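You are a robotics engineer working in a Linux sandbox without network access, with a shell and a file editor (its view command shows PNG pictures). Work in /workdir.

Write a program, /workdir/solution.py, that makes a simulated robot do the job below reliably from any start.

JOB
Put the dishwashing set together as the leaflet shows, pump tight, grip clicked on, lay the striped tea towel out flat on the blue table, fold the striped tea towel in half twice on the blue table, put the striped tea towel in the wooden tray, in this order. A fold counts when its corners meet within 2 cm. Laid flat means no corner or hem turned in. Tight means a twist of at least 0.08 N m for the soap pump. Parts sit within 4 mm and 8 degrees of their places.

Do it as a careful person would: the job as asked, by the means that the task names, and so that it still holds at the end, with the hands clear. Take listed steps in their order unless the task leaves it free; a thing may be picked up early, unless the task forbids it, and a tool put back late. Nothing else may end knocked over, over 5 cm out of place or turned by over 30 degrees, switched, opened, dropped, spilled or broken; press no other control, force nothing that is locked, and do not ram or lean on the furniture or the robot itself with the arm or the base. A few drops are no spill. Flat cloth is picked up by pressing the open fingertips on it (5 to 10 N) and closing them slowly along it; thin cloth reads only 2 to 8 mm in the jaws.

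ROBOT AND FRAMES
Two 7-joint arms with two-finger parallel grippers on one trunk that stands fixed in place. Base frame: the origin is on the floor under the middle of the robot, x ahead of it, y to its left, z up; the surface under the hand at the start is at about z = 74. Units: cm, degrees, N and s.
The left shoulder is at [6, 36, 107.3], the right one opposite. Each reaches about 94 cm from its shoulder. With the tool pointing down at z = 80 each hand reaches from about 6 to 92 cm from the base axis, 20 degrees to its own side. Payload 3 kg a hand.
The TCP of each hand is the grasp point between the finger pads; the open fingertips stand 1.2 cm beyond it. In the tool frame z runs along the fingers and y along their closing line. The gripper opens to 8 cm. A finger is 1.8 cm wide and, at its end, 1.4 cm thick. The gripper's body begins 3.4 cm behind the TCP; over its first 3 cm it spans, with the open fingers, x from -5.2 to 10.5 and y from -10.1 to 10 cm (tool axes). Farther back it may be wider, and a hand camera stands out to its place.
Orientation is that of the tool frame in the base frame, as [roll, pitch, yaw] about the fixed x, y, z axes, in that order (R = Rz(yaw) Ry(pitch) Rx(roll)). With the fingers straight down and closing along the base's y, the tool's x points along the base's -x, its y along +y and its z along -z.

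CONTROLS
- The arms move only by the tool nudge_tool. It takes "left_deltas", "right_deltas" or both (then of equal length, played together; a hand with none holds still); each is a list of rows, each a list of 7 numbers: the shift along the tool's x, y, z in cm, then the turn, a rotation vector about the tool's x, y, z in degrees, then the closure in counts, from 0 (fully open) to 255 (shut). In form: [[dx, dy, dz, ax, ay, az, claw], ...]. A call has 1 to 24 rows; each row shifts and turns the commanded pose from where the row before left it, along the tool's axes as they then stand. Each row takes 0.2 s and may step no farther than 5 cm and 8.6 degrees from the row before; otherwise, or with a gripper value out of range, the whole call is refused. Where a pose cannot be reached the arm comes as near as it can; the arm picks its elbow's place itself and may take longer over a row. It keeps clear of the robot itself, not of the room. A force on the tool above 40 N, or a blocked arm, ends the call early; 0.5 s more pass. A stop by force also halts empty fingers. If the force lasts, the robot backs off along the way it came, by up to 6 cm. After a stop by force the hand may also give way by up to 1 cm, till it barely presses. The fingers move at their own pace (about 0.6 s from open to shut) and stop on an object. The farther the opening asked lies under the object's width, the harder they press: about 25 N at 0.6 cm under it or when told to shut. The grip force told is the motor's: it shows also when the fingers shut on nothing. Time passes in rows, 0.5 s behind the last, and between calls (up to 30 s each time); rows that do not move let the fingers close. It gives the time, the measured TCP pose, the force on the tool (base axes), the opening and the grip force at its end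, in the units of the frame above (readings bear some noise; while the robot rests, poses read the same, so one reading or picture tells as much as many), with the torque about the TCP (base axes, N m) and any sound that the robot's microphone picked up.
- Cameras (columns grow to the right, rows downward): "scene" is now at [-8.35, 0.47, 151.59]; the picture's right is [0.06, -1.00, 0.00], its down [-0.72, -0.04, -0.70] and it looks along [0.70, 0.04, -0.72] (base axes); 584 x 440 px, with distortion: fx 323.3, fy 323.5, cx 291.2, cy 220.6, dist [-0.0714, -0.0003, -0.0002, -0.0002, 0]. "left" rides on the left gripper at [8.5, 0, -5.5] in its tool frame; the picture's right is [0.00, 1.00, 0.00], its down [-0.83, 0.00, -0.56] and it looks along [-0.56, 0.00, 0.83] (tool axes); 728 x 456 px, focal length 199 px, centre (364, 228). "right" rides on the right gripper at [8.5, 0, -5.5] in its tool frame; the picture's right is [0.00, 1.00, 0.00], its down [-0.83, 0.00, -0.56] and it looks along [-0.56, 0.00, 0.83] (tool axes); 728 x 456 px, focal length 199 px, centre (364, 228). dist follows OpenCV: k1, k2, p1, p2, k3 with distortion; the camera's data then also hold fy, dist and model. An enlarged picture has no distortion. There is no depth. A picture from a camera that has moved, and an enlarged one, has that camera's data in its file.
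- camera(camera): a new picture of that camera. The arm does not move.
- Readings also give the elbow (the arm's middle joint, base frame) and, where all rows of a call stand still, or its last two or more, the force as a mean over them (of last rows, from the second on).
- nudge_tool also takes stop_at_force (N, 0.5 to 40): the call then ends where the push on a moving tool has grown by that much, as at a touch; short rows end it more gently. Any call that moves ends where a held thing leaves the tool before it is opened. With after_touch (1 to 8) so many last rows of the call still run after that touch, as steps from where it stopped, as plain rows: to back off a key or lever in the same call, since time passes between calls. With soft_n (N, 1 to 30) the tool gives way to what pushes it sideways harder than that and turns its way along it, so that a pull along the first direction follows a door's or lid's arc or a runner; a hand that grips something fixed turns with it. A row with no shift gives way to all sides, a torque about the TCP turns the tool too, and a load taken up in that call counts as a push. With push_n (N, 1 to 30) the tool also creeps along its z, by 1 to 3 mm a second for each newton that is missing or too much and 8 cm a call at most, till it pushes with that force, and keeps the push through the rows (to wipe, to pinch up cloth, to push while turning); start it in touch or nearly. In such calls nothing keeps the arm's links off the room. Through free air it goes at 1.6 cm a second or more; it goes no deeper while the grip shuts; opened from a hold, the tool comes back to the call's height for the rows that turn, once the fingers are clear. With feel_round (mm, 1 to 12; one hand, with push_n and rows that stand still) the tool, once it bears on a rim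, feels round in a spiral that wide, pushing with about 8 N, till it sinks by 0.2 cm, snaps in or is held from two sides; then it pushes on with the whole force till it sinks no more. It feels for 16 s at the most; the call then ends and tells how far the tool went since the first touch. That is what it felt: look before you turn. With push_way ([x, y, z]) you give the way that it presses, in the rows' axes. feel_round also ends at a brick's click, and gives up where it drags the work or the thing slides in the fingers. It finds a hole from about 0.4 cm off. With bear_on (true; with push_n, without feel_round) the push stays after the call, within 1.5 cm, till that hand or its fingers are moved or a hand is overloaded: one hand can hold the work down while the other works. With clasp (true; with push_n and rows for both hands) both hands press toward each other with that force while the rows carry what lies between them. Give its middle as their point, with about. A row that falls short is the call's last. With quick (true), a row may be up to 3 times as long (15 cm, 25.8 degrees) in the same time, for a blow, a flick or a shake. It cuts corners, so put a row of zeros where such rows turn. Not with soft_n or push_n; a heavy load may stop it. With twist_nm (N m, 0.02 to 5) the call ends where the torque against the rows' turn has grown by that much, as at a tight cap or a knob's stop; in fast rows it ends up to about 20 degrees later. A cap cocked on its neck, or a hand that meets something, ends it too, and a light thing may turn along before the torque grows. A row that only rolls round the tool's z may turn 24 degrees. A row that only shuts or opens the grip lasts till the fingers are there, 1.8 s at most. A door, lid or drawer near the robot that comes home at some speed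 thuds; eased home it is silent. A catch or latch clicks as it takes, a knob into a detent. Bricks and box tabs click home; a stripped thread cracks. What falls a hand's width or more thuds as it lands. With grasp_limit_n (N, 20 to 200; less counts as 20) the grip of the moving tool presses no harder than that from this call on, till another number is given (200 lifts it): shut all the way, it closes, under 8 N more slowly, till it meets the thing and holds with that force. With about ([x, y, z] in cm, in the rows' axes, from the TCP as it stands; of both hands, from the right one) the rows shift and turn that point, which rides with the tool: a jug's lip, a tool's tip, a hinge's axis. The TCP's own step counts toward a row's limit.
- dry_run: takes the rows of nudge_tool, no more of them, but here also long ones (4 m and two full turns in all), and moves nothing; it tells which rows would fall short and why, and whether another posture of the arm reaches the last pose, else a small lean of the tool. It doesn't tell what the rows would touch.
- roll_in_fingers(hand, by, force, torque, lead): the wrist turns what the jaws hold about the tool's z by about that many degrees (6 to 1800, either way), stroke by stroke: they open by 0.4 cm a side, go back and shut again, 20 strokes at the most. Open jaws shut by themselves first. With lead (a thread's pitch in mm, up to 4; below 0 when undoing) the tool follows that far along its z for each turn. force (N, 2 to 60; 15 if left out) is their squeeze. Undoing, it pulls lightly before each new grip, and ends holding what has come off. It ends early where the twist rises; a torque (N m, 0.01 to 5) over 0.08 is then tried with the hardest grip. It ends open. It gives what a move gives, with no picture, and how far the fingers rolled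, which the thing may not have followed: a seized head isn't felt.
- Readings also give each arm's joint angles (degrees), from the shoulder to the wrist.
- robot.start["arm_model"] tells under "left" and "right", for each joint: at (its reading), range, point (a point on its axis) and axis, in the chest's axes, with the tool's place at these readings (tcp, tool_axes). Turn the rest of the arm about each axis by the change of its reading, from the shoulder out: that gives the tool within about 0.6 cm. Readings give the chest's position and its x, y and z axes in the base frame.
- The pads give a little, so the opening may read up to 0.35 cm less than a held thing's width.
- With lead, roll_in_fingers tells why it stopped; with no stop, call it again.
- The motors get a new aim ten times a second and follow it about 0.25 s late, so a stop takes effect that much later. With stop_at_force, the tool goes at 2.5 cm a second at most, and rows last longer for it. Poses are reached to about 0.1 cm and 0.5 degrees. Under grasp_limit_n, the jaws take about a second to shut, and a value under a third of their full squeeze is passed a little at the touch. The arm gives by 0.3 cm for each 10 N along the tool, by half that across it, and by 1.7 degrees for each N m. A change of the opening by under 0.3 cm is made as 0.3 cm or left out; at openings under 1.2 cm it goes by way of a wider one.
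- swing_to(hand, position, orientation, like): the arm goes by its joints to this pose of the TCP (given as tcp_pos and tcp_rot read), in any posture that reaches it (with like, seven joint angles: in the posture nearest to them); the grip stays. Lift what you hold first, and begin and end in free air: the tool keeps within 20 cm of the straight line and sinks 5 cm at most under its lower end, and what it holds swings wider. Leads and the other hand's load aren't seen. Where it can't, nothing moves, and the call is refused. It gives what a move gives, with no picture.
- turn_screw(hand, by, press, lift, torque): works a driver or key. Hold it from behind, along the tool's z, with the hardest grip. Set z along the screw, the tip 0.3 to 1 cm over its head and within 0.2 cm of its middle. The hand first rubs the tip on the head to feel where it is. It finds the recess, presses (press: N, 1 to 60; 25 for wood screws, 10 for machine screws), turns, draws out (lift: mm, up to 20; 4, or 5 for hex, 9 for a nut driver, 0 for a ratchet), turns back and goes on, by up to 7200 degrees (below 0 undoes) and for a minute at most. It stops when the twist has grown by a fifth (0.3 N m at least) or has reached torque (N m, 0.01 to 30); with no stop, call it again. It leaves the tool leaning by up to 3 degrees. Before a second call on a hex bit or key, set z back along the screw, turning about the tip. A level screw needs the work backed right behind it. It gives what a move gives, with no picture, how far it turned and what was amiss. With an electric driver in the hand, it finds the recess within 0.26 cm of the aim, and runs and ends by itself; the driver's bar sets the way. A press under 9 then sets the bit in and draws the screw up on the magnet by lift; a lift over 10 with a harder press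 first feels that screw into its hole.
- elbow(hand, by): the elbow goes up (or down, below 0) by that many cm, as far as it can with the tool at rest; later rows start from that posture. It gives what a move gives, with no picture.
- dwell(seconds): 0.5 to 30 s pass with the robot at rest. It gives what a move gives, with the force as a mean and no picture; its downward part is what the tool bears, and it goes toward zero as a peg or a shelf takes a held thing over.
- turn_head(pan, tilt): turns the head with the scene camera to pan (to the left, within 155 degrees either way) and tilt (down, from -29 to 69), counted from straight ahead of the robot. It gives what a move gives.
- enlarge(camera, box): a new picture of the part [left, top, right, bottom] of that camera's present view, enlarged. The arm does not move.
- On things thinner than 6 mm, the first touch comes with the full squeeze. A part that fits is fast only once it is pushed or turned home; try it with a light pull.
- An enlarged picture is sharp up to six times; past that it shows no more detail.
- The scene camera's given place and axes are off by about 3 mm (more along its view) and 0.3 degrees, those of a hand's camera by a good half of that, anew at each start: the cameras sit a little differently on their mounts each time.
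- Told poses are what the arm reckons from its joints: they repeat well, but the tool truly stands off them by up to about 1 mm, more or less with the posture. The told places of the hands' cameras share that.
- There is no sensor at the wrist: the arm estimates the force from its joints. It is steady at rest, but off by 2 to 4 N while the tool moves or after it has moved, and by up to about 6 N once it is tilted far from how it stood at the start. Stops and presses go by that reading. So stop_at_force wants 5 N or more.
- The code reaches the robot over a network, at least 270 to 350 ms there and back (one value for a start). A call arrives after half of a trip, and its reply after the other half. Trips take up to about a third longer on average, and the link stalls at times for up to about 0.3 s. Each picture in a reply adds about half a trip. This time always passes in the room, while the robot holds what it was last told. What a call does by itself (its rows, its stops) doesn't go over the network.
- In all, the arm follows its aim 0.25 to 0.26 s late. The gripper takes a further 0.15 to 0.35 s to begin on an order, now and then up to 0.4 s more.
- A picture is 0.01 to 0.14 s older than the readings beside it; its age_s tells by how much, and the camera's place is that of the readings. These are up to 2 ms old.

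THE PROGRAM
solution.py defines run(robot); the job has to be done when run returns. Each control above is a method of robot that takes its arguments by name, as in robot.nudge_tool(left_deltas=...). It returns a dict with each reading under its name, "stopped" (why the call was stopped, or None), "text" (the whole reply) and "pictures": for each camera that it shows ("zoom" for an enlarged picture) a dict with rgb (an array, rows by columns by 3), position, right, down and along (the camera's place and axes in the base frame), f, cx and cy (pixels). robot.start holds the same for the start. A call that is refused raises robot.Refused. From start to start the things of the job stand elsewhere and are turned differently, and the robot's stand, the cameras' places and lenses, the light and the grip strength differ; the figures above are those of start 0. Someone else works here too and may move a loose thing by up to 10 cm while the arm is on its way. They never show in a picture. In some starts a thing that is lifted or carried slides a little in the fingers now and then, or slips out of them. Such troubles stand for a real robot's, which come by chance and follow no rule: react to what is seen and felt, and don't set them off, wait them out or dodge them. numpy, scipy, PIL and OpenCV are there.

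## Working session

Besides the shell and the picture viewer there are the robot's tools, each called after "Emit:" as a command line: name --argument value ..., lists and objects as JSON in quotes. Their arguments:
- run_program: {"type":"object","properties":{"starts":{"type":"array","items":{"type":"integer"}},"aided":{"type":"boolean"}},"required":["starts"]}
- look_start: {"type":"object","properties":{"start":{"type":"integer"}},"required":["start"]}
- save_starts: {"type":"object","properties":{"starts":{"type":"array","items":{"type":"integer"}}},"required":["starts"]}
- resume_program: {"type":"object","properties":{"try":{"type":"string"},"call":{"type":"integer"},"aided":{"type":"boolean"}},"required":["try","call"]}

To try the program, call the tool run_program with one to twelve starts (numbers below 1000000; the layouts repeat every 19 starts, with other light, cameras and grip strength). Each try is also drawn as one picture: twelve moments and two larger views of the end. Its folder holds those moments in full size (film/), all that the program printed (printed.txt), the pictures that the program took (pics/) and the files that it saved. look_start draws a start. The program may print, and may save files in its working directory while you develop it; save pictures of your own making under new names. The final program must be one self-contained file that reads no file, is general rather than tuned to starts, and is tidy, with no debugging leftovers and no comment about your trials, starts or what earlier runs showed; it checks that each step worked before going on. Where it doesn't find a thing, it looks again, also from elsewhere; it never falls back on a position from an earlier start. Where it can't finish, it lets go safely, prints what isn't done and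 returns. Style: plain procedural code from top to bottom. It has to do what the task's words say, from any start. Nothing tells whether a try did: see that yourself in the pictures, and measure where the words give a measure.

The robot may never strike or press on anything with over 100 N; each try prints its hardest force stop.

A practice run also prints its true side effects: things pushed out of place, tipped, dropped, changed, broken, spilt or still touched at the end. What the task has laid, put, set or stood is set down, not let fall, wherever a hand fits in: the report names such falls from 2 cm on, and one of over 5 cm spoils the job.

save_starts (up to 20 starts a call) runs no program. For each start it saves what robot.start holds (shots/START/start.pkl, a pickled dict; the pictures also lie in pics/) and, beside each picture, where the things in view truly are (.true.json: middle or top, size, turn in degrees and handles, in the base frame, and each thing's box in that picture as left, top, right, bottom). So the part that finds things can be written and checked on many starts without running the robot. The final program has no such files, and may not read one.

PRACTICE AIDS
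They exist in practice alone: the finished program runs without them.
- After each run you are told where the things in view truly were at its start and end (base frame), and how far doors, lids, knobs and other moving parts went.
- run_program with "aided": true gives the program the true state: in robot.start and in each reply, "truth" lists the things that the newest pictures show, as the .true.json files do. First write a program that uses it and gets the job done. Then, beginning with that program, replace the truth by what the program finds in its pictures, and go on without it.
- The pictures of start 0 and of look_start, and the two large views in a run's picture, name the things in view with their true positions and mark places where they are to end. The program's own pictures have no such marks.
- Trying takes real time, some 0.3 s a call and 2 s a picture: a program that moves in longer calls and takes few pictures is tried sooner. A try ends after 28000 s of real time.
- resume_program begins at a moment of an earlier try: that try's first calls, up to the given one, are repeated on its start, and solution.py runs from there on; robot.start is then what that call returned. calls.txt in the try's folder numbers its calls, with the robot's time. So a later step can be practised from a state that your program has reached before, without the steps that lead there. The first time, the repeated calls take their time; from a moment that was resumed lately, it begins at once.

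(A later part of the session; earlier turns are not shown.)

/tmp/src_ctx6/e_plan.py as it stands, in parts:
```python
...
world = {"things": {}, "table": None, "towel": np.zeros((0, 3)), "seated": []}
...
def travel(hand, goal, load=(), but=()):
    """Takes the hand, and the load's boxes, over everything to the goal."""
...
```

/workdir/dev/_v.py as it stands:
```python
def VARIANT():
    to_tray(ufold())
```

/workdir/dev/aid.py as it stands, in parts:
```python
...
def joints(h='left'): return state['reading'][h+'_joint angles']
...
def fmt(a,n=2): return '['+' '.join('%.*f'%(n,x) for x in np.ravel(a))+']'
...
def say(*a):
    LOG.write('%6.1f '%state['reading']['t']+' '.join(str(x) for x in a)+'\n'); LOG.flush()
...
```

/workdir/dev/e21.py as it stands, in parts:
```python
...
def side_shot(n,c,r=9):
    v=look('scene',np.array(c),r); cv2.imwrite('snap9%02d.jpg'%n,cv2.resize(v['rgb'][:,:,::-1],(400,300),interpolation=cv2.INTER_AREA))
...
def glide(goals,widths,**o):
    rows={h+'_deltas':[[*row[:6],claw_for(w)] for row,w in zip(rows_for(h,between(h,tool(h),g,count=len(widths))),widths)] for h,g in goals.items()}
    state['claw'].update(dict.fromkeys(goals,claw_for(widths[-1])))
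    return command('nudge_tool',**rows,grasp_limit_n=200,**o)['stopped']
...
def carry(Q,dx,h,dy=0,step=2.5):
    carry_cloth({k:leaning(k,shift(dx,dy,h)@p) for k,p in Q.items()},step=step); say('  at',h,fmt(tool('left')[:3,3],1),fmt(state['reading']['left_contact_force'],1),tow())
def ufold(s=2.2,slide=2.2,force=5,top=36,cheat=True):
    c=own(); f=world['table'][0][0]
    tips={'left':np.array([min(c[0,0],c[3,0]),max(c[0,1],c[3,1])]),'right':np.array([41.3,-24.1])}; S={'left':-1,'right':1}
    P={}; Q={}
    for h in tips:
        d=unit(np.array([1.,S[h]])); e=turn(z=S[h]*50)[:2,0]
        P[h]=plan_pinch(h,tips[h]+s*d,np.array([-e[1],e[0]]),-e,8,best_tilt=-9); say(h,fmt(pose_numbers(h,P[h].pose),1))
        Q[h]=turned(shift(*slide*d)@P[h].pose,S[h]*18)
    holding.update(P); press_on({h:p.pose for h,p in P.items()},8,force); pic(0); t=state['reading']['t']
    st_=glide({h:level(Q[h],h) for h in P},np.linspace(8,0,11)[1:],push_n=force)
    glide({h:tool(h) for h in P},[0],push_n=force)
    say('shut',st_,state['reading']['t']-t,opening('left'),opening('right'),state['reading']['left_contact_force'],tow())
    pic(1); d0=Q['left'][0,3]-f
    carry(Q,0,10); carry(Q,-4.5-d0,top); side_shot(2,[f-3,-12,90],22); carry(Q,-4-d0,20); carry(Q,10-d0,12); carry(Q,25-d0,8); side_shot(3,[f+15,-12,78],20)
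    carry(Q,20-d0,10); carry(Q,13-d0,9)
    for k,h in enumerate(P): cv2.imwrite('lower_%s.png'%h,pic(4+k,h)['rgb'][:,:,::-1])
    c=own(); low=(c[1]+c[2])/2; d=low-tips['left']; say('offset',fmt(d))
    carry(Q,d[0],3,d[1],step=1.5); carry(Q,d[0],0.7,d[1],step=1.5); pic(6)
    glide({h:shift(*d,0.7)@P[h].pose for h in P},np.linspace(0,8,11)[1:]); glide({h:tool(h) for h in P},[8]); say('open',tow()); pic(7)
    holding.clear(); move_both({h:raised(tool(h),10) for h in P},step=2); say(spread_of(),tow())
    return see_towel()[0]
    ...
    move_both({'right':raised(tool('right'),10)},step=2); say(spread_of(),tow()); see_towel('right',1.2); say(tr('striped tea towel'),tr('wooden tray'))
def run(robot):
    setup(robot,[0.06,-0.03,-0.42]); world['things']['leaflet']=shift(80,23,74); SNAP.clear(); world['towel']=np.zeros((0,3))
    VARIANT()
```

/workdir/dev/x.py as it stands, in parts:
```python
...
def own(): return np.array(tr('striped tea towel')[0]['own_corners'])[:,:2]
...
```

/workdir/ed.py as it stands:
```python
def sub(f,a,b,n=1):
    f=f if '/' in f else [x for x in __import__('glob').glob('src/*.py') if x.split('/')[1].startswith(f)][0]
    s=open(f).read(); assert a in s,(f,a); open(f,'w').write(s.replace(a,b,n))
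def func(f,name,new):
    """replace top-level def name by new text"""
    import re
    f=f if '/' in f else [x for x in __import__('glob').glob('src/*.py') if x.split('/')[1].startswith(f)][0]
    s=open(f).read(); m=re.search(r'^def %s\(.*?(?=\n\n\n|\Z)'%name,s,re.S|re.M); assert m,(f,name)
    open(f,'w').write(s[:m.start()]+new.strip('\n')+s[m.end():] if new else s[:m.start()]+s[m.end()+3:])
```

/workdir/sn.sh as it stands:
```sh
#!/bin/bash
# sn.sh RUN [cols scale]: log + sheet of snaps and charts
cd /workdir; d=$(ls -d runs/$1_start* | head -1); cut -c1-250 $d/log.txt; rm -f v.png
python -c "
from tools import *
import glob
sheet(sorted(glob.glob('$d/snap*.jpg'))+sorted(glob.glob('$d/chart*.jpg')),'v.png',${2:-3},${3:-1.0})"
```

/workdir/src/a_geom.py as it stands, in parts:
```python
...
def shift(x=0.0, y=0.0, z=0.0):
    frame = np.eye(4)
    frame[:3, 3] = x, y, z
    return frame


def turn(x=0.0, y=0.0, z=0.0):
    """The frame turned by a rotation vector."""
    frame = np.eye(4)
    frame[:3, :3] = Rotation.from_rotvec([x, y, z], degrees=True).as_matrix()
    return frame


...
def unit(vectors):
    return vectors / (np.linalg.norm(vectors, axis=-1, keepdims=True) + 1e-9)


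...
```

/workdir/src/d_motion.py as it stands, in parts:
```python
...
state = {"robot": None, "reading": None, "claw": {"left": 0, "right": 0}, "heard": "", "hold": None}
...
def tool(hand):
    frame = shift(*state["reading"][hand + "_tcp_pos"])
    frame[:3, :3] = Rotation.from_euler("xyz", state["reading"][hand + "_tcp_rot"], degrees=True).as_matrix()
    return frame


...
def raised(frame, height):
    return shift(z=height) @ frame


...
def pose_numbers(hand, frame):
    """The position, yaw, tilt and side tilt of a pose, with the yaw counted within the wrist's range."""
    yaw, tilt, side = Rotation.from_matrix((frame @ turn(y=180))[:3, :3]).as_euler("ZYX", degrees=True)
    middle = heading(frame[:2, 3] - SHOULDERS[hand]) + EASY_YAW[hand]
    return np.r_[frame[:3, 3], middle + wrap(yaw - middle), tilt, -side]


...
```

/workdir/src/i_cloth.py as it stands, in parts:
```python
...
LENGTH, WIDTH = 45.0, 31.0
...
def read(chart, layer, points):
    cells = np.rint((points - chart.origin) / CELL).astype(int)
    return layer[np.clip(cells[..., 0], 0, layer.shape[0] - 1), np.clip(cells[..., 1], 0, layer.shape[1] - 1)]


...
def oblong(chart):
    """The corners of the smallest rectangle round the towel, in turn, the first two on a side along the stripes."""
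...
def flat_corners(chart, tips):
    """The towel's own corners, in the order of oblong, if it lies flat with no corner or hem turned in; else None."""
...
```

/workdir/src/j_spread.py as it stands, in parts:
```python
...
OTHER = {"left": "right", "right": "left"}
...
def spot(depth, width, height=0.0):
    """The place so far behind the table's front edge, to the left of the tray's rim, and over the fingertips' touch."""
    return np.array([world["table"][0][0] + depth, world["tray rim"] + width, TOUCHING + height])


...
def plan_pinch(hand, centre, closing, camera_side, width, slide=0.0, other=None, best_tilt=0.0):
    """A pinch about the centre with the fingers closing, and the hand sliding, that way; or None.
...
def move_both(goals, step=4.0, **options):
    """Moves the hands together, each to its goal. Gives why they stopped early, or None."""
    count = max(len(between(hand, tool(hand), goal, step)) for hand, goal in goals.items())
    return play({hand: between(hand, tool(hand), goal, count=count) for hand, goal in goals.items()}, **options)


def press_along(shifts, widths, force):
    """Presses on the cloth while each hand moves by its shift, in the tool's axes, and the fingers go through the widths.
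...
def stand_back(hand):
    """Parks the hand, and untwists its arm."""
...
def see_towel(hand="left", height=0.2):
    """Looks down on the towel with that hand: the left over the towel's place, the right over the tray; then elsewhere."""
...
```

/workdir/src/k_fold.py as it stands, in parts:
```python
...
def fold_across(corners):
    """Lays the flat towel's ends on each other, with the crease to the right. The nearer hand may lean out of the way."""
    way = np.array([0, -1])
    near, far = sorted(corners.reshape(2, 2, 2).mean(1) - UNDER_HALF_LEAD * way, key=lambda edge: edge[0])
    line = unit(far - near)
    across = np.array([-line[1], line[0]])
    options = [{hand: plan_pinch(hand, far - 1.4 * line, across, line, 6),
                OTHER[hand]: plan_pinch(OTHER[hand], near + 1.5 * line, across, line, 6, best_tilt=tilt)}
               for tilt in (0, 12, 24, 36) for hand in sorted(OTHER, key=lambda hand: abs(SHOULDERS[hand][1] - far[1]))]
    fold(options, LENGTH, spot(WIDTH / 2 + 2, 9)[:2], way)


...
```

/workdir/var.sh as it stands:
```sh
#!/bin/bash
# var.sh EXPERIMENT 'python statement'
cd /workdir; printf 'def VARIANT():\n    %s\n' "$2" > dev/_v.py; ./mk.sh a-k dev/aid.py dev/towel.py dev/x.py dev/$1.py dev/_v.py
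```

```bash
cd /workdir; ./sn.sh 038 4 0.9
```

```text
 862.3 table ((39.9, 99.9), (-65.0, 55.0)) leaflet None [41.2 -1.7 74.1] [72.7 -2.1 75.0] [72.5 -1.3 75.1] [41.5 -1.3 74.2] open 0.52 top 75.3
 862.3 left [42.6 -2.7 75.3 -50.0 -9.0 -0.0]
 862.3 right [42.7 -22.7 75.3 50.0 -9.0 0.0]
 878.8 pressed l z75.38 F3.1 r z75.33 F4.7
 880.7    ! nudge_tool stopped in row 3 (right hand): the force on the tool passed its limit at 40 N (the readings are from after the stop); the commande []
 883.1    ! nudge_tool stopped in row 1 (left hand): the force on the tool passed its limit at 40 N (the readings are from after the stop); the commanded []
 883.1 shut stopped in row 3 (right hand): the force on the tool passed its limit at 40 N (the readings are from after the stop); the commanded pose is now the measured one 4.300000000000068 0.28 0.73 [2.5, -1.9, 1.6] [42.4 -2.5 74.6] [70.6 -0.6 75.0
 885.5   at 10 [44.2 -4.3 85.3] [3.7 0.1 1.3] [44.0 -3.8 84.5] [67.3 -1.5 75.0] [66.9 -0.5 74.9] [44.0 -4.1 84.7] open 0.38 top 86.6
 889.4   at 36 [35.5 -4.2 111.3] [3.1 0.2 1.7] [35.3 -3.7 110.5] [40.5 -6.4 83.4] [41.0 -4.8 84.2] [35.3 -4.0 110.7] open 0.12 top 112.6
 892.2   at 20 [35.9 -4.3 95.2] [1.6 -0.8 0.6] [35.6 -3.8 94.4] [39.2 -8.9 67.3] [40.4 -6.2 68.9] [35.6 -4.2 94.6] open 0.12 top 96.5
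 895.2   at 12 [49.8 -4.3 87.3] [1.9 -1.2 1.3] [49.6 -3.8 86.5] [39.3 -10.5 65.6] [40.6 -8.2 66.2] [49.6 -4.2 86.7] open 0.22 top 88.6
 897.7   at 8 [65.0 -4.3 83.3] [1.3 -0.8 0.6] [64.7 -3.9 82.5] [42.6 -7.7 74.1] [43.5 -6.2 74.1] [64.7 -4.2 82.7] open 0.35 top 84.6
 900.5   at 10 [60.0 -4.3 85.3] [0.6 -1.9 1.5] [59.7 -3.9 84.5] [42.6 -7.7 74.1] [43.4 -6.2 74.1] [59.8 -4.2 84.7] open 0.3 top 86.6
 902.1   at 9 [52.8 -4.2 84.3] [0.4 -0.4 1.9] [52.6 -3.8 83.5] [42.6 -7.7 74.1] [43.4 -6.2 74.1] [52.6 -4.1 83.7] open 0.27 top 85.6
 902.1 offset [1.80 -5.65]
 906.5   at 3 [45.9 -9.9 78.2] [3.0 -1.2 0.8] [45.7 -9.5 77.5] [42.6 -7.7 74.1] [43.4 -6.2 74.1] [45.7 -9.8 77.6] open 0.24 top 79.5
 907.8   at 0.7 [46.0 -9.8 76.0] [1.2 -1.3 -0.8] [45.8 -9.4 75.2] [42.6 -7.8 74.1] [43.5 -6.3 74.1] [45.8 -9.7 75.3] open 0.24 top 77.8
 913.1 open [44.1 -9.3 74.4] [42.6 -7.7 74.1] [43.5 -6.3 74.1] [43.9 -9.2 74.5] open 0.25 top 77.1
 916.0 MAXD 3.07 [44.1 -9.3 74.4] [42.6 -7.7 74.1] [43.5 -6.3 74.1] [43.9 -9.2 74.5] open 0.25 top 77.1
 930.2 chart #0 area 0.27 [44.1 -9.3 74.4] [42.6 -7.7 74.1] [43.5 -6.3 74.1] [43.9 -9.2 74.5] open 0.25 top 77.1
 930.2 oblong [41.4 -6.4 45.1 -30.4 61.7 -27.8 58.0 -3.8] [24.3 16.8]
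```

View /workdir/v.png

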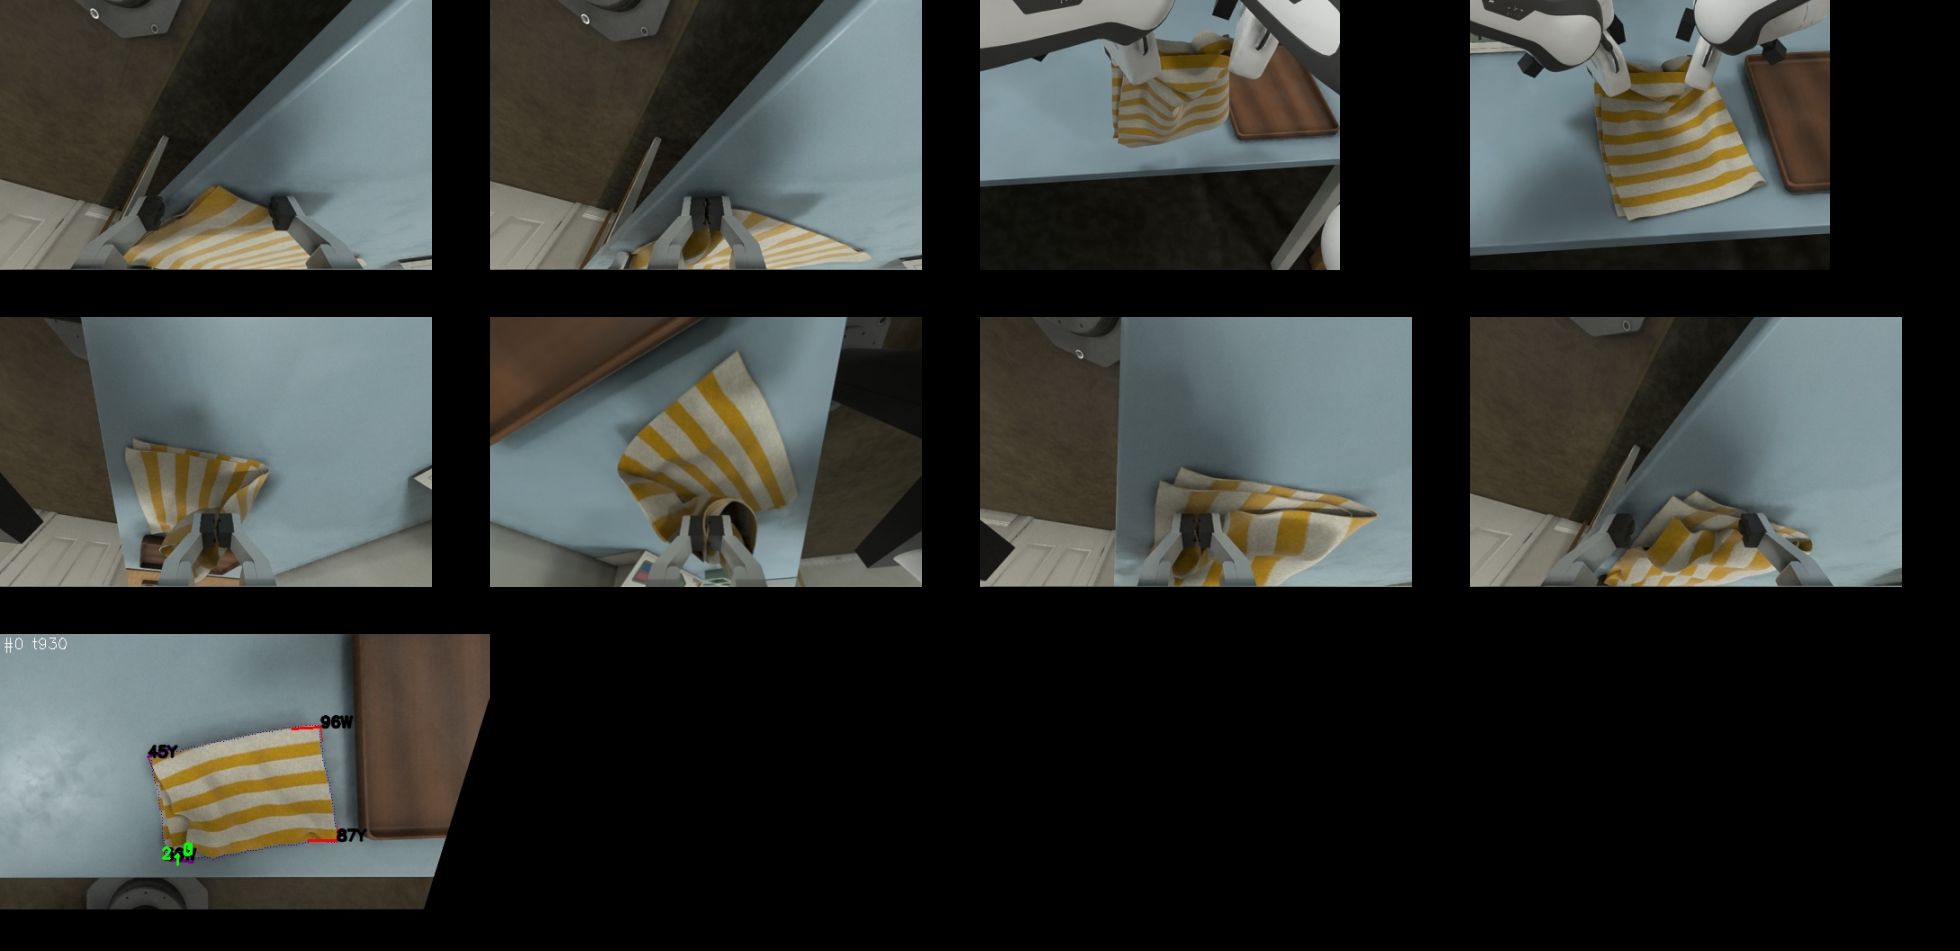

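```bash
cd /workdir
python - <<'E'
s=open('dev/e21.py').read()
s=s.replace("""    c=own(); f=world['table'][0][0]
    tips={'left':np.array([min(c[0,0],c[3,0]),max(c[0,1],c[3,1])]),'right':np.array([41.3,-24.1])}; S={'left':-1,'right':1}
""","""    o=oblong(see_towel()[0]); f=world['table'][0][0]; say('oblong',fmt(o,1))
    for h in OTHER: stand_back(h)
    tips={'left':min(o,key=lambda p:p[0]-p[1])+[0.2,-0.2],'right':min(o,key=lambda p:p[0]+p[1])+[0.2,0.2]}; S={'left':-1,'right':1}
    ids=np.argsort(own()[:,0])[2:]; dy=spot(0,10)[1]-tips['right'][1]
""")
s=s.replace("""carry(Q,0,10); carry(Q,-4.5-d0,top); side_shot(2,[f-3,-12,90],22); carry(Q,-4-d0,20); carry(Q,10-d0,12); carry(Q,25-d0,8); side_shot(3,[f+15,-12,78],20)
    carry(Q,20-d0,10); carry(Q,13-d0,9)""","""carry(Q,0,10); carry(Q,-4.5-d0,top,dy); side_shot(2,[f-3,-12,90],22); carry(Q,-4-d0,20,dy); carry(Q,10-d0,12,dy); carry(Q,27-d0,8,dy); side_shot(3,[f+15,-12,78],20)
    carry(Q,22-d0,10,dy); carry(Q,15-d0,9,dy)""")
s=s.replace("low=(c[1]+c[2])/2;","low=c[ids].mean(0);")
s=s.replace("def run(robot):","""def first_fold(lead=0.1):
    global UNDER_HALF_LEAD
    UNDER_HALF_LEAD=lead; chart,tips=see_towel(); fold_across(flat_corners(chart,tips))
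def run(robot):""")
open('dev/e21.py','w').write(s)
from ed import *
sub('k','spot(WIDTH / 2 + 2, 9)','spot(WIDTH / 2 + 4, 11)')
E
./var.sh e21 'first_fold(); to_tray(ufold())'
```

```text
2247 solution.py
```

Emit:
resume_program --try "022_start18" --call 268 --aided true

```text
start 18: the program crashed; ended at 874 s after 74 calls; force stops 3, the hardest at 40 N; side effects: st grid on the floor; st pad1 on the floor; st pad2 on the floor; st bottle on the floor; st pump on the floor; st soap on the floor; picture: runs/039_start18/film.png
truly, at the start (base frame, cm): stoneware organizer middle [71.6, 26.5, 75.5], turned -102.0 degrees; drain insert middle [58.0, 20.5, 76.3], turned -15.0 degrees; scouring pad middle [64.9, 45.8, 76.5], turned -130.0 degrees; scouring pad middle [47.2, 13.4, 76.5], turned -122.0 degrees; amber soap bottle middle [70.8, -2.8, 79.1], turned 87.0 degrees; brush cup middle [47.3, -3.6, 75.4], turned 3.0 degrees; dish soap cake middle [54.3, 8.9, 74.6], turned -20.0 degrees; pot brush head middle [47.1, 21.9, 76.3], turned -96.0 degrees; soap pump middle [51.2, 6.6, 76.2], turned 33.0 degrees; pot brush grip middle [61.5, -1.3, 75.8], turned 40.0 degrees; striped tea towel middle [68.0, -15.7, 76.7], its own corners [[69.4, -14.0, 74.3], [78.9, -8.5, 76.7], [66.7, -10.9, 79.8], [62.1, -27.8, 74.1]], 16% lying open; blue table top [69.9, -5.0, 74.0], turned -90.0 degrees; tray top [60.0, -42.0, 74.5], turned -90.0 degrees; pump stand middle [57.5, 34.0, 78.2], turned -90.0 degrees; wooden tray middle [60.0, -42.0, 75.1], turned -90.0 degrees
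truly, at the end (base frame, cm): stoneware organizer middle [68.9, 40.0, 75.5], turned -82.0 degrees; drain insert middle [37.2, 67.5, 2.8], turned 31.0 degrees; scouring pad middle [42.8, 79.5, 1.7], turned 155.0 degrees; scouring pad middle [41.8, 75.5, 2.9], turned 154.0 degrees; amber soap bottle middle [55.7, 70.5, 2.9], turned 90.0 degrees; brush cup middle [-231.0, -580.0, -5998.7], turned -24.0 degrees; dish soap cake middle [30.0, 69.8, 2.1], turned -24.0 degrees; pot brush head middle [38.6, 71.0, 2.8], turned 133.0 degrees; soap pump middle [37.5, 75.3, 2.8], turned -93.0 degrees; pot brush grip middle [36.0, 79.4, 2.3], turned -146.0 degrees; striped tea towel middle [48.8, -19.6, 75.1], its own corners [[40.4, -10.2, 74.8], [45.0, -4.6, 74.1], [35.5, -14.9, 74.4], [55.8, -28.1, 74.1]], 27% lying open; blue table top [69.9, -5.0, 74.0], turned -90.0 degrees; tray top [61.4, -43.2, 74.5], turned -90.0 degrees
Traceback (most recent call last):
  File "solution.py", line 2245, in run
    VARIANT()
    ~~~~~~~^^
  File "solution.py", line 2247, in VARIANT
    first_fold(); to_tray(ufold())
                  ~~~~~~~^^^^^^^^^
  File "solution.py", line 2230, in to_tray
    p=plan_pinch('right',C+s*d,np.array([-d[1],d[0]]),-d,8); say(fmt(pose_numbers('right',p.pose),1))
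                                                                                          ^^^^^^
AttributeError: 'NoneType' object has no attribute 'pose'
```

```bash
cd /workdir; ./sn.sh 039 4 0.9
```

```text
 715.2 table ((39.9, 99.9), (-65.0, 55.0)) leaflet None [41.1 -28.3 74.3] [72.5 -28.3 74.1] [72.1 16.7 74.5] [41.1 16.4 74.1] open 0.99 top 74.6
 722.0 chart #0 area 1.05 [41.1 -28.3 74.3] [72.5 -28.3 74.1] [72.1 16.7 74.5] [41.1 16.4 74.1] open 0.99 top 74.6
 722.0 flat [45.9 45.0 45.5 45.3 45.5 45.7 45.3 45.7 45.9 45.7 45.9 45.2] [32.0 32.2 32.2 32.4 32.0 32.0 32.0 32.2 32.4 32.0 32.0 32.4]
 727.6 trial every row is in reach
 727.6 trial left hand would fall short: row 18, 19, 20, 21 (row 18: joint 2 at its end (1 is at the shoulder); short by 0.6 cm and 2.0 degrees; another posture of the arm reaches the last pose)
 727.6 trial every row is in reach
 727.6 trial left hand would fall short: row 18, 19, 20, 21 (row 18: joint 2 at its end (1 is at the shoulder); short by 0.7 cm and 2.0 degrees; another posture of the arm reaches the last pose)
 727.6 trial every row is in reach
 727.6 trial every row is in reach
 727.6 trial every row is in reach
 727.6 trial every row is in reach
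 727.6 take right [71.4 -5.8 75.3 180.2 -0.0 -0.0] -0.0 6
 727.6 take left [42.8 -5.9 75.3 -179.8 -0.0 -0.0] -0.0 6
 750.8 pressed r z75.40 F8.5 l z75.44 F7.8
 757.5 pinch 0.25 0.25 [41.5 -26.4 74.3] [73.0 -25.5 74.1] [72.1 14.5 74.6] [41.0 14.0 74.1] open 0.9 top 76.0
 778.1 released ('right', 'left') {'wipe': array([ 0. , -4.5])} [43.2 0.3 74.1] [74.7 0.0 74.9] [74.5 0.7 74.9] [43.5 0.8 74.2] open 0.52 top 75.0
 792.4 chart #1 area 0.53 [43.2 0.3 74.1] [74.7 0.0 74.9] [74.5 0.7 74.9] [43.5 0.8 74.2] open 0.52 top 75.0
 792.4 oblong [75.3 -22.4 75.3 1.2 43.1 1.2 43.1 -22.4]
 801.8 left [44.7 -0.4 75.3 -50.0 -9.0 -0.0]
 801.8 right [44.7 -20.8 75.3 50.0 -9.0 0.0]
 815.7    ! nudge_tool stopped in row 3 (right hand): the force on the tool passed its limit at 40 N (the readings are from after the stop); the commande []
 817.4 pressed l z75.37 F5.8 r z75.33 F5.3
 819.4    ! nudge_tool stopped in row 3 (left hand): the force on the tool passed its limit at 40 N (the readings are from after the stop); the commanded []
 821.2    ! nudge_tool stopped in row 1 (right hand): the force on the tool passed its limit at 40 N (the readings are from after the stop); the commande []
 821.2 shut stopped in row 3 (left hand): the force on the tool passed its limit at 40 N (the readings are from after the stop); the commanded pose is now the measured one 3.800000000000068 0.31 0.28 [1.1, -1.5, 1.2] [45.1 -0.9 75.7] [73.3 0.9 74.9] 
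 823.7   at 10 [46.3 -1.9 85.2] [1.0 -1.7 0.2] [46.3 -2.2 85.5] [71.2 0.3 74.9] [71.0 0.9 75.0] [51.0 -9.4 75.6] open 0.4 top 86.2
 827.0   at 36 [35.2 -0.9 111.3] [1.3 -1.3 -0.3] [35.2 -1.2 111.7] [35.9 -2.6 82.4] [36.3 -14.3 76.0] [35.6 -10.9 97.0] open 0.11 top 112.1
 830.0   at 20 [35.9 -0.7 95.2] [1.9 -1.9 1.2] [36.0 -1.0 95.5] [37.8 -4.6 66.5] [32.7 -16.1 60.3] [35.9 -11.9 80.5] open 0.1 top 96.2
 832.4   at 12 [49.9 -0.8 87.4] [0.0 -0.1 1.7] [49.9 -1.1 87.6] [39.5 -3.7 63.1] [37.4 -16.0 57.7] [48.7 -17.6 74.1] open 0.2 top 88.3
 834.9   at 8 [66.9 -0.7 83.1] [1.7 -2.2 1.6] [66.9 -1.0 83.4] [43.1 -2.5 74.1] [37.7 -15.6 75.5] [60.2 -22.0 74.1] open 0.38 top 84.1
 837.1   at 10 [61.9 -0.8 85.3] [-0.2 -1.1 0.3] [61.9 -1.1 85.6] [43.1 -2.5 74.1] [37.7 -15.5 75.5] [60.2 -22.1 74.1] open 0.34 top 86.2
 838.7   at 9 [54.9 -0.7 84.3] [0.0 -0.4 0.9] [54.9 -1.1 84.6] [43.1 -2.5 74.1] [37.7 -15.6 75.5] [60.4 -21.9 74.1] open 0.3 top 85.2
 838.7 offset [-2.90 -10.05]
 843.2   at 3 [43.5 -12.0 78.4] [0.8 0.0 0.7] [43.5 -12.3 78.6] [45.2 -4.4 74.1] [35.8 -14.6 74.5] [55.9 -28.1 74.1] open 0.26 top 79.3
 844.6   at 0.7 [43.3 -12.0 76.0] [0.4 -2.3 3.0] [43.3 -12.3 76.3] [45.0 -4.6 74.1] [35.5 -14.9 74.6] [55.8 -28.1 74.1] open 0.26 top 78.2
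 849.2 open [40.4 -10.2 74.9] [45.0 -4.6 74.1] [35.4 -15.1 74.7] [55.8 -28.1 74.1] open 0.27 top 78.1
 852.0 MAXD 25.86 [40.4 -10.2 74.8] [45.0 -4.6 74.1] [35.5 -14.9 74.4] [55.8 -28.1 74.1] open 0.27 top 78.1
 864.9 chart #2 area 0.28 [40.4 -10.2 74.8] [45.0 -4.6 74.1] [35.5 -14.9 74.4] [55.8 -28.1 74.1] open 0.27 top 78.1
 864.9 oblong [39.0 -4.9 40.4 -32.1 57.5 -31.3 56.1 -4.1] [27.2 17.1]
```

View /workdir/v.png

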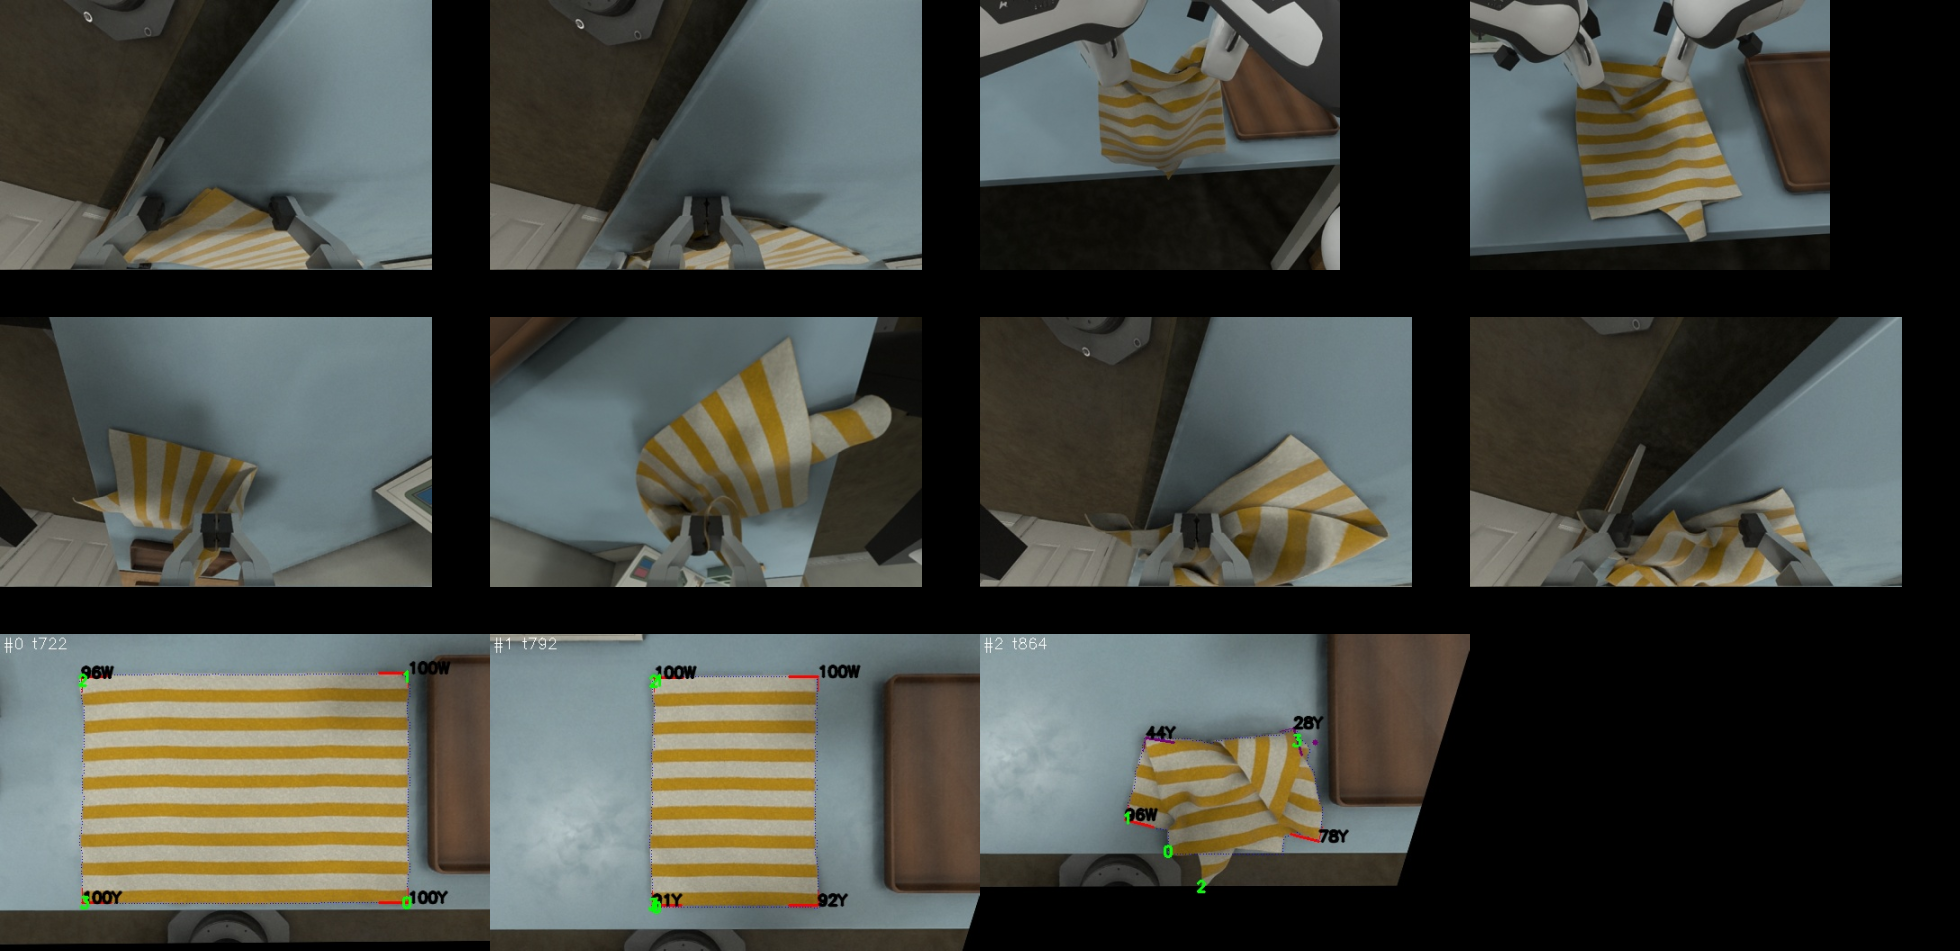

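```bash
cd /workdir; awk '$0 ~ /^ *3[0-2][0-9]/' runs/039_start18/calls.txt | cut -c1-200 | head -40; ls runs/039_start18 runs/039_start18/film; cat src/e_plan.py
```

```text
300 776.6 s nudge_tool
301 778.1 s nudge_tool
302 783.8 s nudge_tool
303 785.1 s nudge_tool
304 790.9 s nudge_tool
305 792.4 s nudge_tool
306 792.8 s enlarge
307 798.8 s nudge_tool
308 801.8 s swing_to
309 806.7 s nudge_tool
310 811.2 s nudge_tool
311 812.7 s nudge_tool
312 814.4 s nudge_tool
313 815.7 s nudge_tool
314 817.4 s nudge_tool
315 817.8 s enlarge
316 819.4 s nudge_tool
317 821.2 s nudge_tool
318 821.6 s enlarge
319 823.7 s nudge_tool
320 827.0 s nudge_tool
321 827.4 s enlarge
322 830.0 s nudge_tool
323 832.4 s nudge_tool
324 834.9 s nudge_tool
325 835.2 s enlarge
326 837.1 s nudge_tool
327 838.7 s nudge_tool
328 839.1 s enlarge
329 839.7 s enlarge
runs/039_start18:
calls.txt
chart00.jpg
chart01.jpg
chart02.jpg
film
film.png
log.txt
lower_left.png
lower_right.png
pics
printed.txt
snap900.jpg
snap901.jpg
snap902.jpg
snap903.jpg
snap904.jpg
snap905.jpg
snap906.jpg
snap907.jpg
solution.py

runs/039_start18/film:
00_715s.png
01_715s.png
02_716s.png
03_716s.png
04_757s.png
05_757s.png
06_799s.png
07_799s.png
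08_843s.png
09_843s.png
10_874s.png
11_874s.png
# ---------------------------------------------------------------- keeping clear of things

# Boxes in the tool frame, each (lowest corner, highest corner).
HAND_BOXES = [((-1.7, -10.2, -5.0), (1.7, 10.2, -3.4)), ((-2.4, -10.2, -8.0), (2.4, 10.2, -5.0)),
              ((-3.2, -10.2, -11.5), (3.2, 10.2, -8.0)), ((-5.2, -1.7, -8.9), (0.0, 1.7, -4.3)),
              ((7.2, -1.5, -8.7), (11.0, 1.5, -4.5)), ((0.0, -1.5, -11.5), (9.0, 1.5, -6.4)),
              ((-4.6, -4.6, -16.0), (4.6, 4.6, -11.5)), ((-6.0, -6.0, -27.0), (6.0, 6.0, -16.0))]
FINGER_STEPS = [(-0.3, 1.2, 1.5), (-1.8, -0.3, 2.0), (-3.4, -1.8, 2.6)]
CORNERS = np.array([[x, y, z] for x in (0, 1) for y in (0, 1) for z in (0, 1)])
world = {"things": {}, "table": None, "towel": np.zeros((0, 3)), "seated": []}


def finger_boxes(narrowest, widest):
    """The room that the fingers take up between two openings."""
    return [((-0.9, min(inner, outer), back), (0.9, max(inner, outer), front))
            for back, front, thickness in FINGER_STEPS
            for inner, outer in np.outer([-1, 1], [narrowest / 2, widest / 2 + thickness])]


def obstacles(*but):
    things = [apply(frame, MODELS[name]["points"]) for name, frame in world["things"].items() if name not in but]
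    return np.concatenate([world["towel"], *things])


def clearance(pose, boxes, points):
    """The least gap between the boxes at this tool pose and the points, up to 3 cm."""
    low, high = np.moveaxis(np.array(boxes, float), 1, 0)
    local = apply(inverse(pose), points)
    local = local[((local > low.min(0) - 3) & (local < high.max(0) + 3)).all(1)]
    beyond = np.maximum(low[:, None] - local, local - high[:, None])
    return (np.linalg.norm(np.maximum(beyond, 0), axis=-1) + np.minimum(beyond.max(-1), 0)).min(initial=3.0)


def height_over_table(pose, boxes):
    low, high = np.moveaxis(np.array(boxes, float), 1, 0)
    return apply(pose, low[:, None] + CORNERS * (high - low)[:, None])[..., 2].min() - TABLE


def room_at(pose, fingers, points, own=np.zeros((0, 3))):
    """The least gap round the hand at a pose and on its way in. Only the fingers may touch the own points."""
    gaps = [height_over_table(pose, HAND_BOXES), height_over_table(pose, fingers) + 0.8,
            clearance(pose, HAND_BOXES, own) + 0.8]
    for back in (0, 2.5, 5, 7.5):
        if min(gaps) > 0:
            gaps.append(clearance(pose @ shift(z=-back), HAND_BOXES + fingers, points))
    return min(gaps)


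def way_over(hand, start, goal, boxes, points):
    """Stops from start to goal that lead up, across and down, no higher than is needed to pass the points."""
    best = None
    for height in min(start[2, 3], goal[2, 3]) + np.arange(0, 24, 2.0):
        up, down = (raised(pose, max(height - pose[2, 3], 0)) for pose in (start, goal))
        gap = min(min(clearance(pose, boxes, points), height_over_table(pose, boxes), arm_stretch(hand, pose) - 20.5)
                  for pose in between(hand, up, down, 2.0))
        if best is None or gap > best[0] + 0.2:
            best = gap, [up, down, goal]
        if gap > 1.5:
            break
    return best[1]


def travel(hand, goal, load=(), but=()):
    """Takes the hand, and the load's boxes, over everything to the goal."""
    boxes = HAND_BOXES + finger_boxes(opening(hand), max(opening(hand), 8 - state["claw"][hand] * 8 / 255)) + list(load)
    stopped = move(hand, *way_over(hand, tool(hand), goal, boxes, obstacles(*but)))
    if stopped:
        raise Setback(f"the {hand} hand was stopped on its way: {stopped}")
    if np.linalg.norm(tool(hand)[:3, 3] - goal[:3, 3]) > 1.5:
        raise Setback(f"the {hand} hand fell short")
```

```bash
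cd /workdir; cat >> dev/e21.py <<'E'
def probe():
    tips={'left':np.array([43.3,8.0]),'right':np.array([43.3,-12.4])}; S={'left':-1,'right':1}
    tips={'left':np.array([76.3,-1.0]),'right':np.array([76.3,-21.4])}
    def rep(tag,s,hands):
        r=state['reading']; say(tag,(s or '')[:45],*['%s z%.2f F%s T%s'%(h[0],tool(h)[2,3],fmt(r[h+'_contact_force'],1),fmt(r[h+'_ft_torque'],2)) for h in hands])
    for base,hands in ((np.array([44.0,3.5]),['left']),):
      for tilt in (-9,0):
        h='left'; e=turn(z=-50)[:2,0]
        p=plan_pinch(h,base+[2,4],np.array([-e[1],e[0]]),-e,8,best_tilt=tilt).pose; say(fmt(pose_numbers(h,p),1))
        state['claw'][h]=0; travel(h,raised(p,5)); move_both({h:raised(p,2)},step=2.0); say(fmt(joints(h),0))
        s=move_both({h:raised(p,0.2)},step=0.6,stop_at_force=6); rep('down',s,hands)
        for k in range(3): rep('push',press_along({h:(0,0,0)},[8]*4,5),hands)
        d=unit(np.array([1.,-1]))
        for k in range(2): rep('slide',glide({h:shift(*0.9*d)@tool(h)},[8]*4,push_n=5),hands)
        for k in range(2): rep('back',glide({h:shift(*-0.9*d)@tool(h)},[8]*4,push_n=5),hands)
        rep('close',glide({h:shift(*1*d)@tool(h)},np.linspace(8,4,6)[1:],push_n=5),hands)
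        rep('close pos',glide({h:shift(*1*d)@tool(h)},np.linspace(4,0,6)[1:]),hands)
        move_both({h:raised(p,5)})
    # two hands in the air at the squeeze's yaw, closing in
    P={}
    for h in S:
        e=turn(z=S[h]*50)[:2,0]; P[h]=raised(plan_pinch(h,np.array([44.7,-10.6-S[h]*12]),np.array([-e[1],e[0]]),-e,8,best_tilt=-9).pose,6); state['claw'][h]=0; travel(h,P[h])
    say(fmt(joints('left'),0),fmt(joints('right'),0),state['reading']['left_elbow'],state['reading']['right_elbow'])
    s=move_both({h:shift(y=S[h]*5)@P[h] for h in P},step=0.3,stop_at_force=8); rep('air',s,P); say('spacing',np.linalg.norm(tool('left')[:3,3]-tool('right')[:3,3]))
    side_shot(0,[44,-10,90],25)
E
./var.sh e21 'probe()'
```

```text
2272 solution.py
```

Emit:
resume_program --try "028_start18" --call 413 --aided true

```text
start 18: the program ran to its end; ended at 923 s after 33 calls; force stops 6, the hardest at 40 N; side effects: st grid on the floor; st pad1 on the floor; st pad2 on the floor; st bottle on the floor; st pump on the floor; st soap on the floor; picture: runs/040_start18/film.png
truly, at the start (base frame, cm): stoneware organizer middle [71.6, 26.5, 75.5], turned -102.0 degrees; drain insert middle [58.0, 20.5, 76.3], turned -15.0 degrees; scouring pad middle [64.9, 45.8, 76.5], turned -130.0 degrees; scouring pad middle [47.2, 13.4, 76.5], turned -122.0 degrees; amber soap bottle middle [70.8, -2.8, 79.1], turned 87.0 degrees; brush cup middle [47.3, -3.6, 75.4], turned 3.0 degrees; dish soap cake middle [54.3, 8.9, 74.6], turned -20.0 degrees; pot brush head middle [47.1, 21.9, 76.3], turned -96.0 degrees; soap pump middle [51.2, 6.6, 76.2], turned 33.0 degrees; pot brush grip middle [61.5, -1.3, 75.8], turned 40.0 degrees; striped tea towel middle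 [68.0, -15.7, 76.7], its own corners [[69.4, -14.0, 74.3], [78.9, -8.5, 76.7], [66.7, -10.9, 79.8], [62.1, -27.8, 74.1]], 16% lying open; blue table top [69.9, -5.0, 74.0], turned -90.0 degrees; tray top [60.0, -42.0, 74.5], turned -90.0 degrees; pump stand middle [57.5, 34.0, 78.2], turned -90.0 degrees; wooden tray middle [60.0, -42.0, 75.1], turned -90.0 degrees
truly, at the end (base frame, cm): stoneware organizer middle [68.9, 40.0, 75.5], turned -82.0 degrees; drain insert middle [37.2, 67.5, 2.8], turned 31.0 degrees; scouring pad middle [42.8, 79.5, 1.7], turned 155.0 degrees; scouring pad middle [41.8, 75.5, 2.9], turned 154.0 degrees; amber soap bottle middle [55.7, 70.5, 2.9], turned 90.0 degrees; brush cup middle [-231.0, -580.0, -5998.7], turned -24.0 degrees; dish soap cake middle [30.0, 69.8, 2.1], turned -24.0 degrees; pot brush head middle [38.6, 71.0, 2.8], turned 133.0 degrees; soap pump middle [37.5, 75.3, 2.8], turned -93.0 degrees; pot brush grip middle [36.0, 79.4, 2.3], turned -146.0 degrees; striped tea towel middle [57.3, -12.2, 74.2], its own corners [[41.2, -1.7, 74.1], [72.7, -2.1, 75.0], [72.5, -1.3, 75.1], [41.5, -1.3, 74.2]], 52% lying open; blue table top [69.9, -5.0, 74.0], turned -90.0 degrees; tray top [60.0, -42.0, 74.5], turned -90.0 degrees; wooden tray middle [60.0, -42.0, 75.1], turned -90.0 degrees; pump stand middle [57.5, 34.0, 78.2], turned -90.0 degrees
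```

```bash
cd /workdir; ./sn.sh 040 1 1.5
```

```text
 862.3 table ((39.9, 99.9), (-65.0, 55.0)) leaflet None [41.2 -1.7 74.1] [72.7 -2.1 75.0] [72.5 -1.3 75.1] [41.5 -1.3 74.2] open 0.52 top 75.3
 862.3 [45.9 7.6 75.3 -50.0 -9.0 -0.0]
 870.5 [16 27 13 141 -30 5 7]
 872.1 down  l z75.45 F[1.6 -0.5 1.9] T[0.06 0.11 -0.04]
 873.8 push  l z75.36 F[1.5 -0.3 5.3] T[0.14 0.18 -0.12]
 875.5 push  l z75.36 F[1.5 0.0 5.0] T[0.09 0.21 -0.06]
 877.2 push  l z75.36 F[1.5 -0.4 5.0] T[0.10 0.21 -0.06]
 879.1    ! nudge_tool stopped in row 4 (left hand): the force on the tool passed its limit at 40 N (the readings are from after the stop); the commanded []
 879.1 slide stopped in row 4 (left hand): the force on th l z75.38 F[1.6 -1.6 1.8] T[0.16 0.13 0.02]
 880.5    ! nudge_tool stopped in row 3 (left hand): the force on the tool passed its limit at 40 N (the readings are from after the stop); the commanded []
 880.5 slide stopped in row 3 (left hand): the force on th l z75.37 F[0.0 0.1 1.6] T[0.11 -0.01 -0.01]
 882.2 back  l z75.37 F[2.7 -3.2 7.2] T[0.00 0.17 0.12]
 883.9 back  l z75.37 F[3.6 -3.0 7.6] T[-0.18 0.20 0.13]
 885.4    ! nudge_tool stopped in row 3 (left hand): the force on the tool passed its limit at 40 N (the readings are from after the stop); the commanded []
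 885.4 close stopped in row 3 (left hand): the force on th l z75.36 F[2.3 -1.6 4.0] T[0.17 0.22 -0.02]
 887.2 close pos  l z75.37 F[-2.9 1.0 11.4] T[0.32 0.31 0.12]
 888.5 [46.0 7.5 75.3 -50.0 0.0 0.0]
 892.3 [13 28 19 136 -26 20 4]
 893.9 down  l z75.48 F[1.8 -2.8 1.2] T[0.28 0.25 -0.03]
 895.6 push  l z75.25 F[2.3 -4.0 3.2] T[0.39 0.27 0.03]
 897.3 push  l z75.24 F[2.5 -4.0 4.5] T[0.41 0.23 0.00]
 899.0 push  l z75.24 F[2.6 -4.0 4.7] T[0.42 0.22 0.02]
 901.0    ! nudge_tool stopped in row 4 (left hand): the force on the tool passed its limit at 40 N (the readings are from after the stop); the commanded []
 901.0 slide stopped in row 4 (left hand): the force on th l z75.25 F[2.9 -2.4 0.7] T[0.27 0.26 0.04]
 902.3    ! nudge_tool stopped in row 3 (left hand): the force on the tool passed its limit at 40 N (the readings are from after the stop); the commanded []
 902.3 slide stopped in row 3 (left hand): the force on th l z75.26 F[1.4 -1.6 1.5] T[0.26 0.13 0.01]
 904.0 back  l z75.22 F[1.9 -3.1 6.0] T[0.36 -0.01 -0.03]
 905.6 back  l z75.23 F[2.1 -1.8 5.1] T[0.10 0.31 -0.08]
 907.4    ! nudge_tool stopped in row 5 (left hand): the force on the tool passed its limit at 40 N (the readings are from after the stop); the commanded []
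 907.4 close stopped in row 5 (left hand): the force on th l z75.25 F[2.2 -1.4 1.6] T[0.13 0.28 -0.08]
 909.2 close pos  l z75.26 F[2.0 0.3 1.0] T[0.00 0.21 -0.13]
 917.5 [17 23 20 138 -26 13 10] [-12 12 27 158 -4 3 -32] [23.8, 27.49, 133.39] [20.3, -35.21, 136.6]
 921.9 air  l z81.27 F[0.2 -3.1 0.3] T[0.39 0.05 0.05] r z81.25 F[3.2 -1.1 -1.1] T[0.13 0.34 0.10]
 921.9 spacing 14.310045422709182
```

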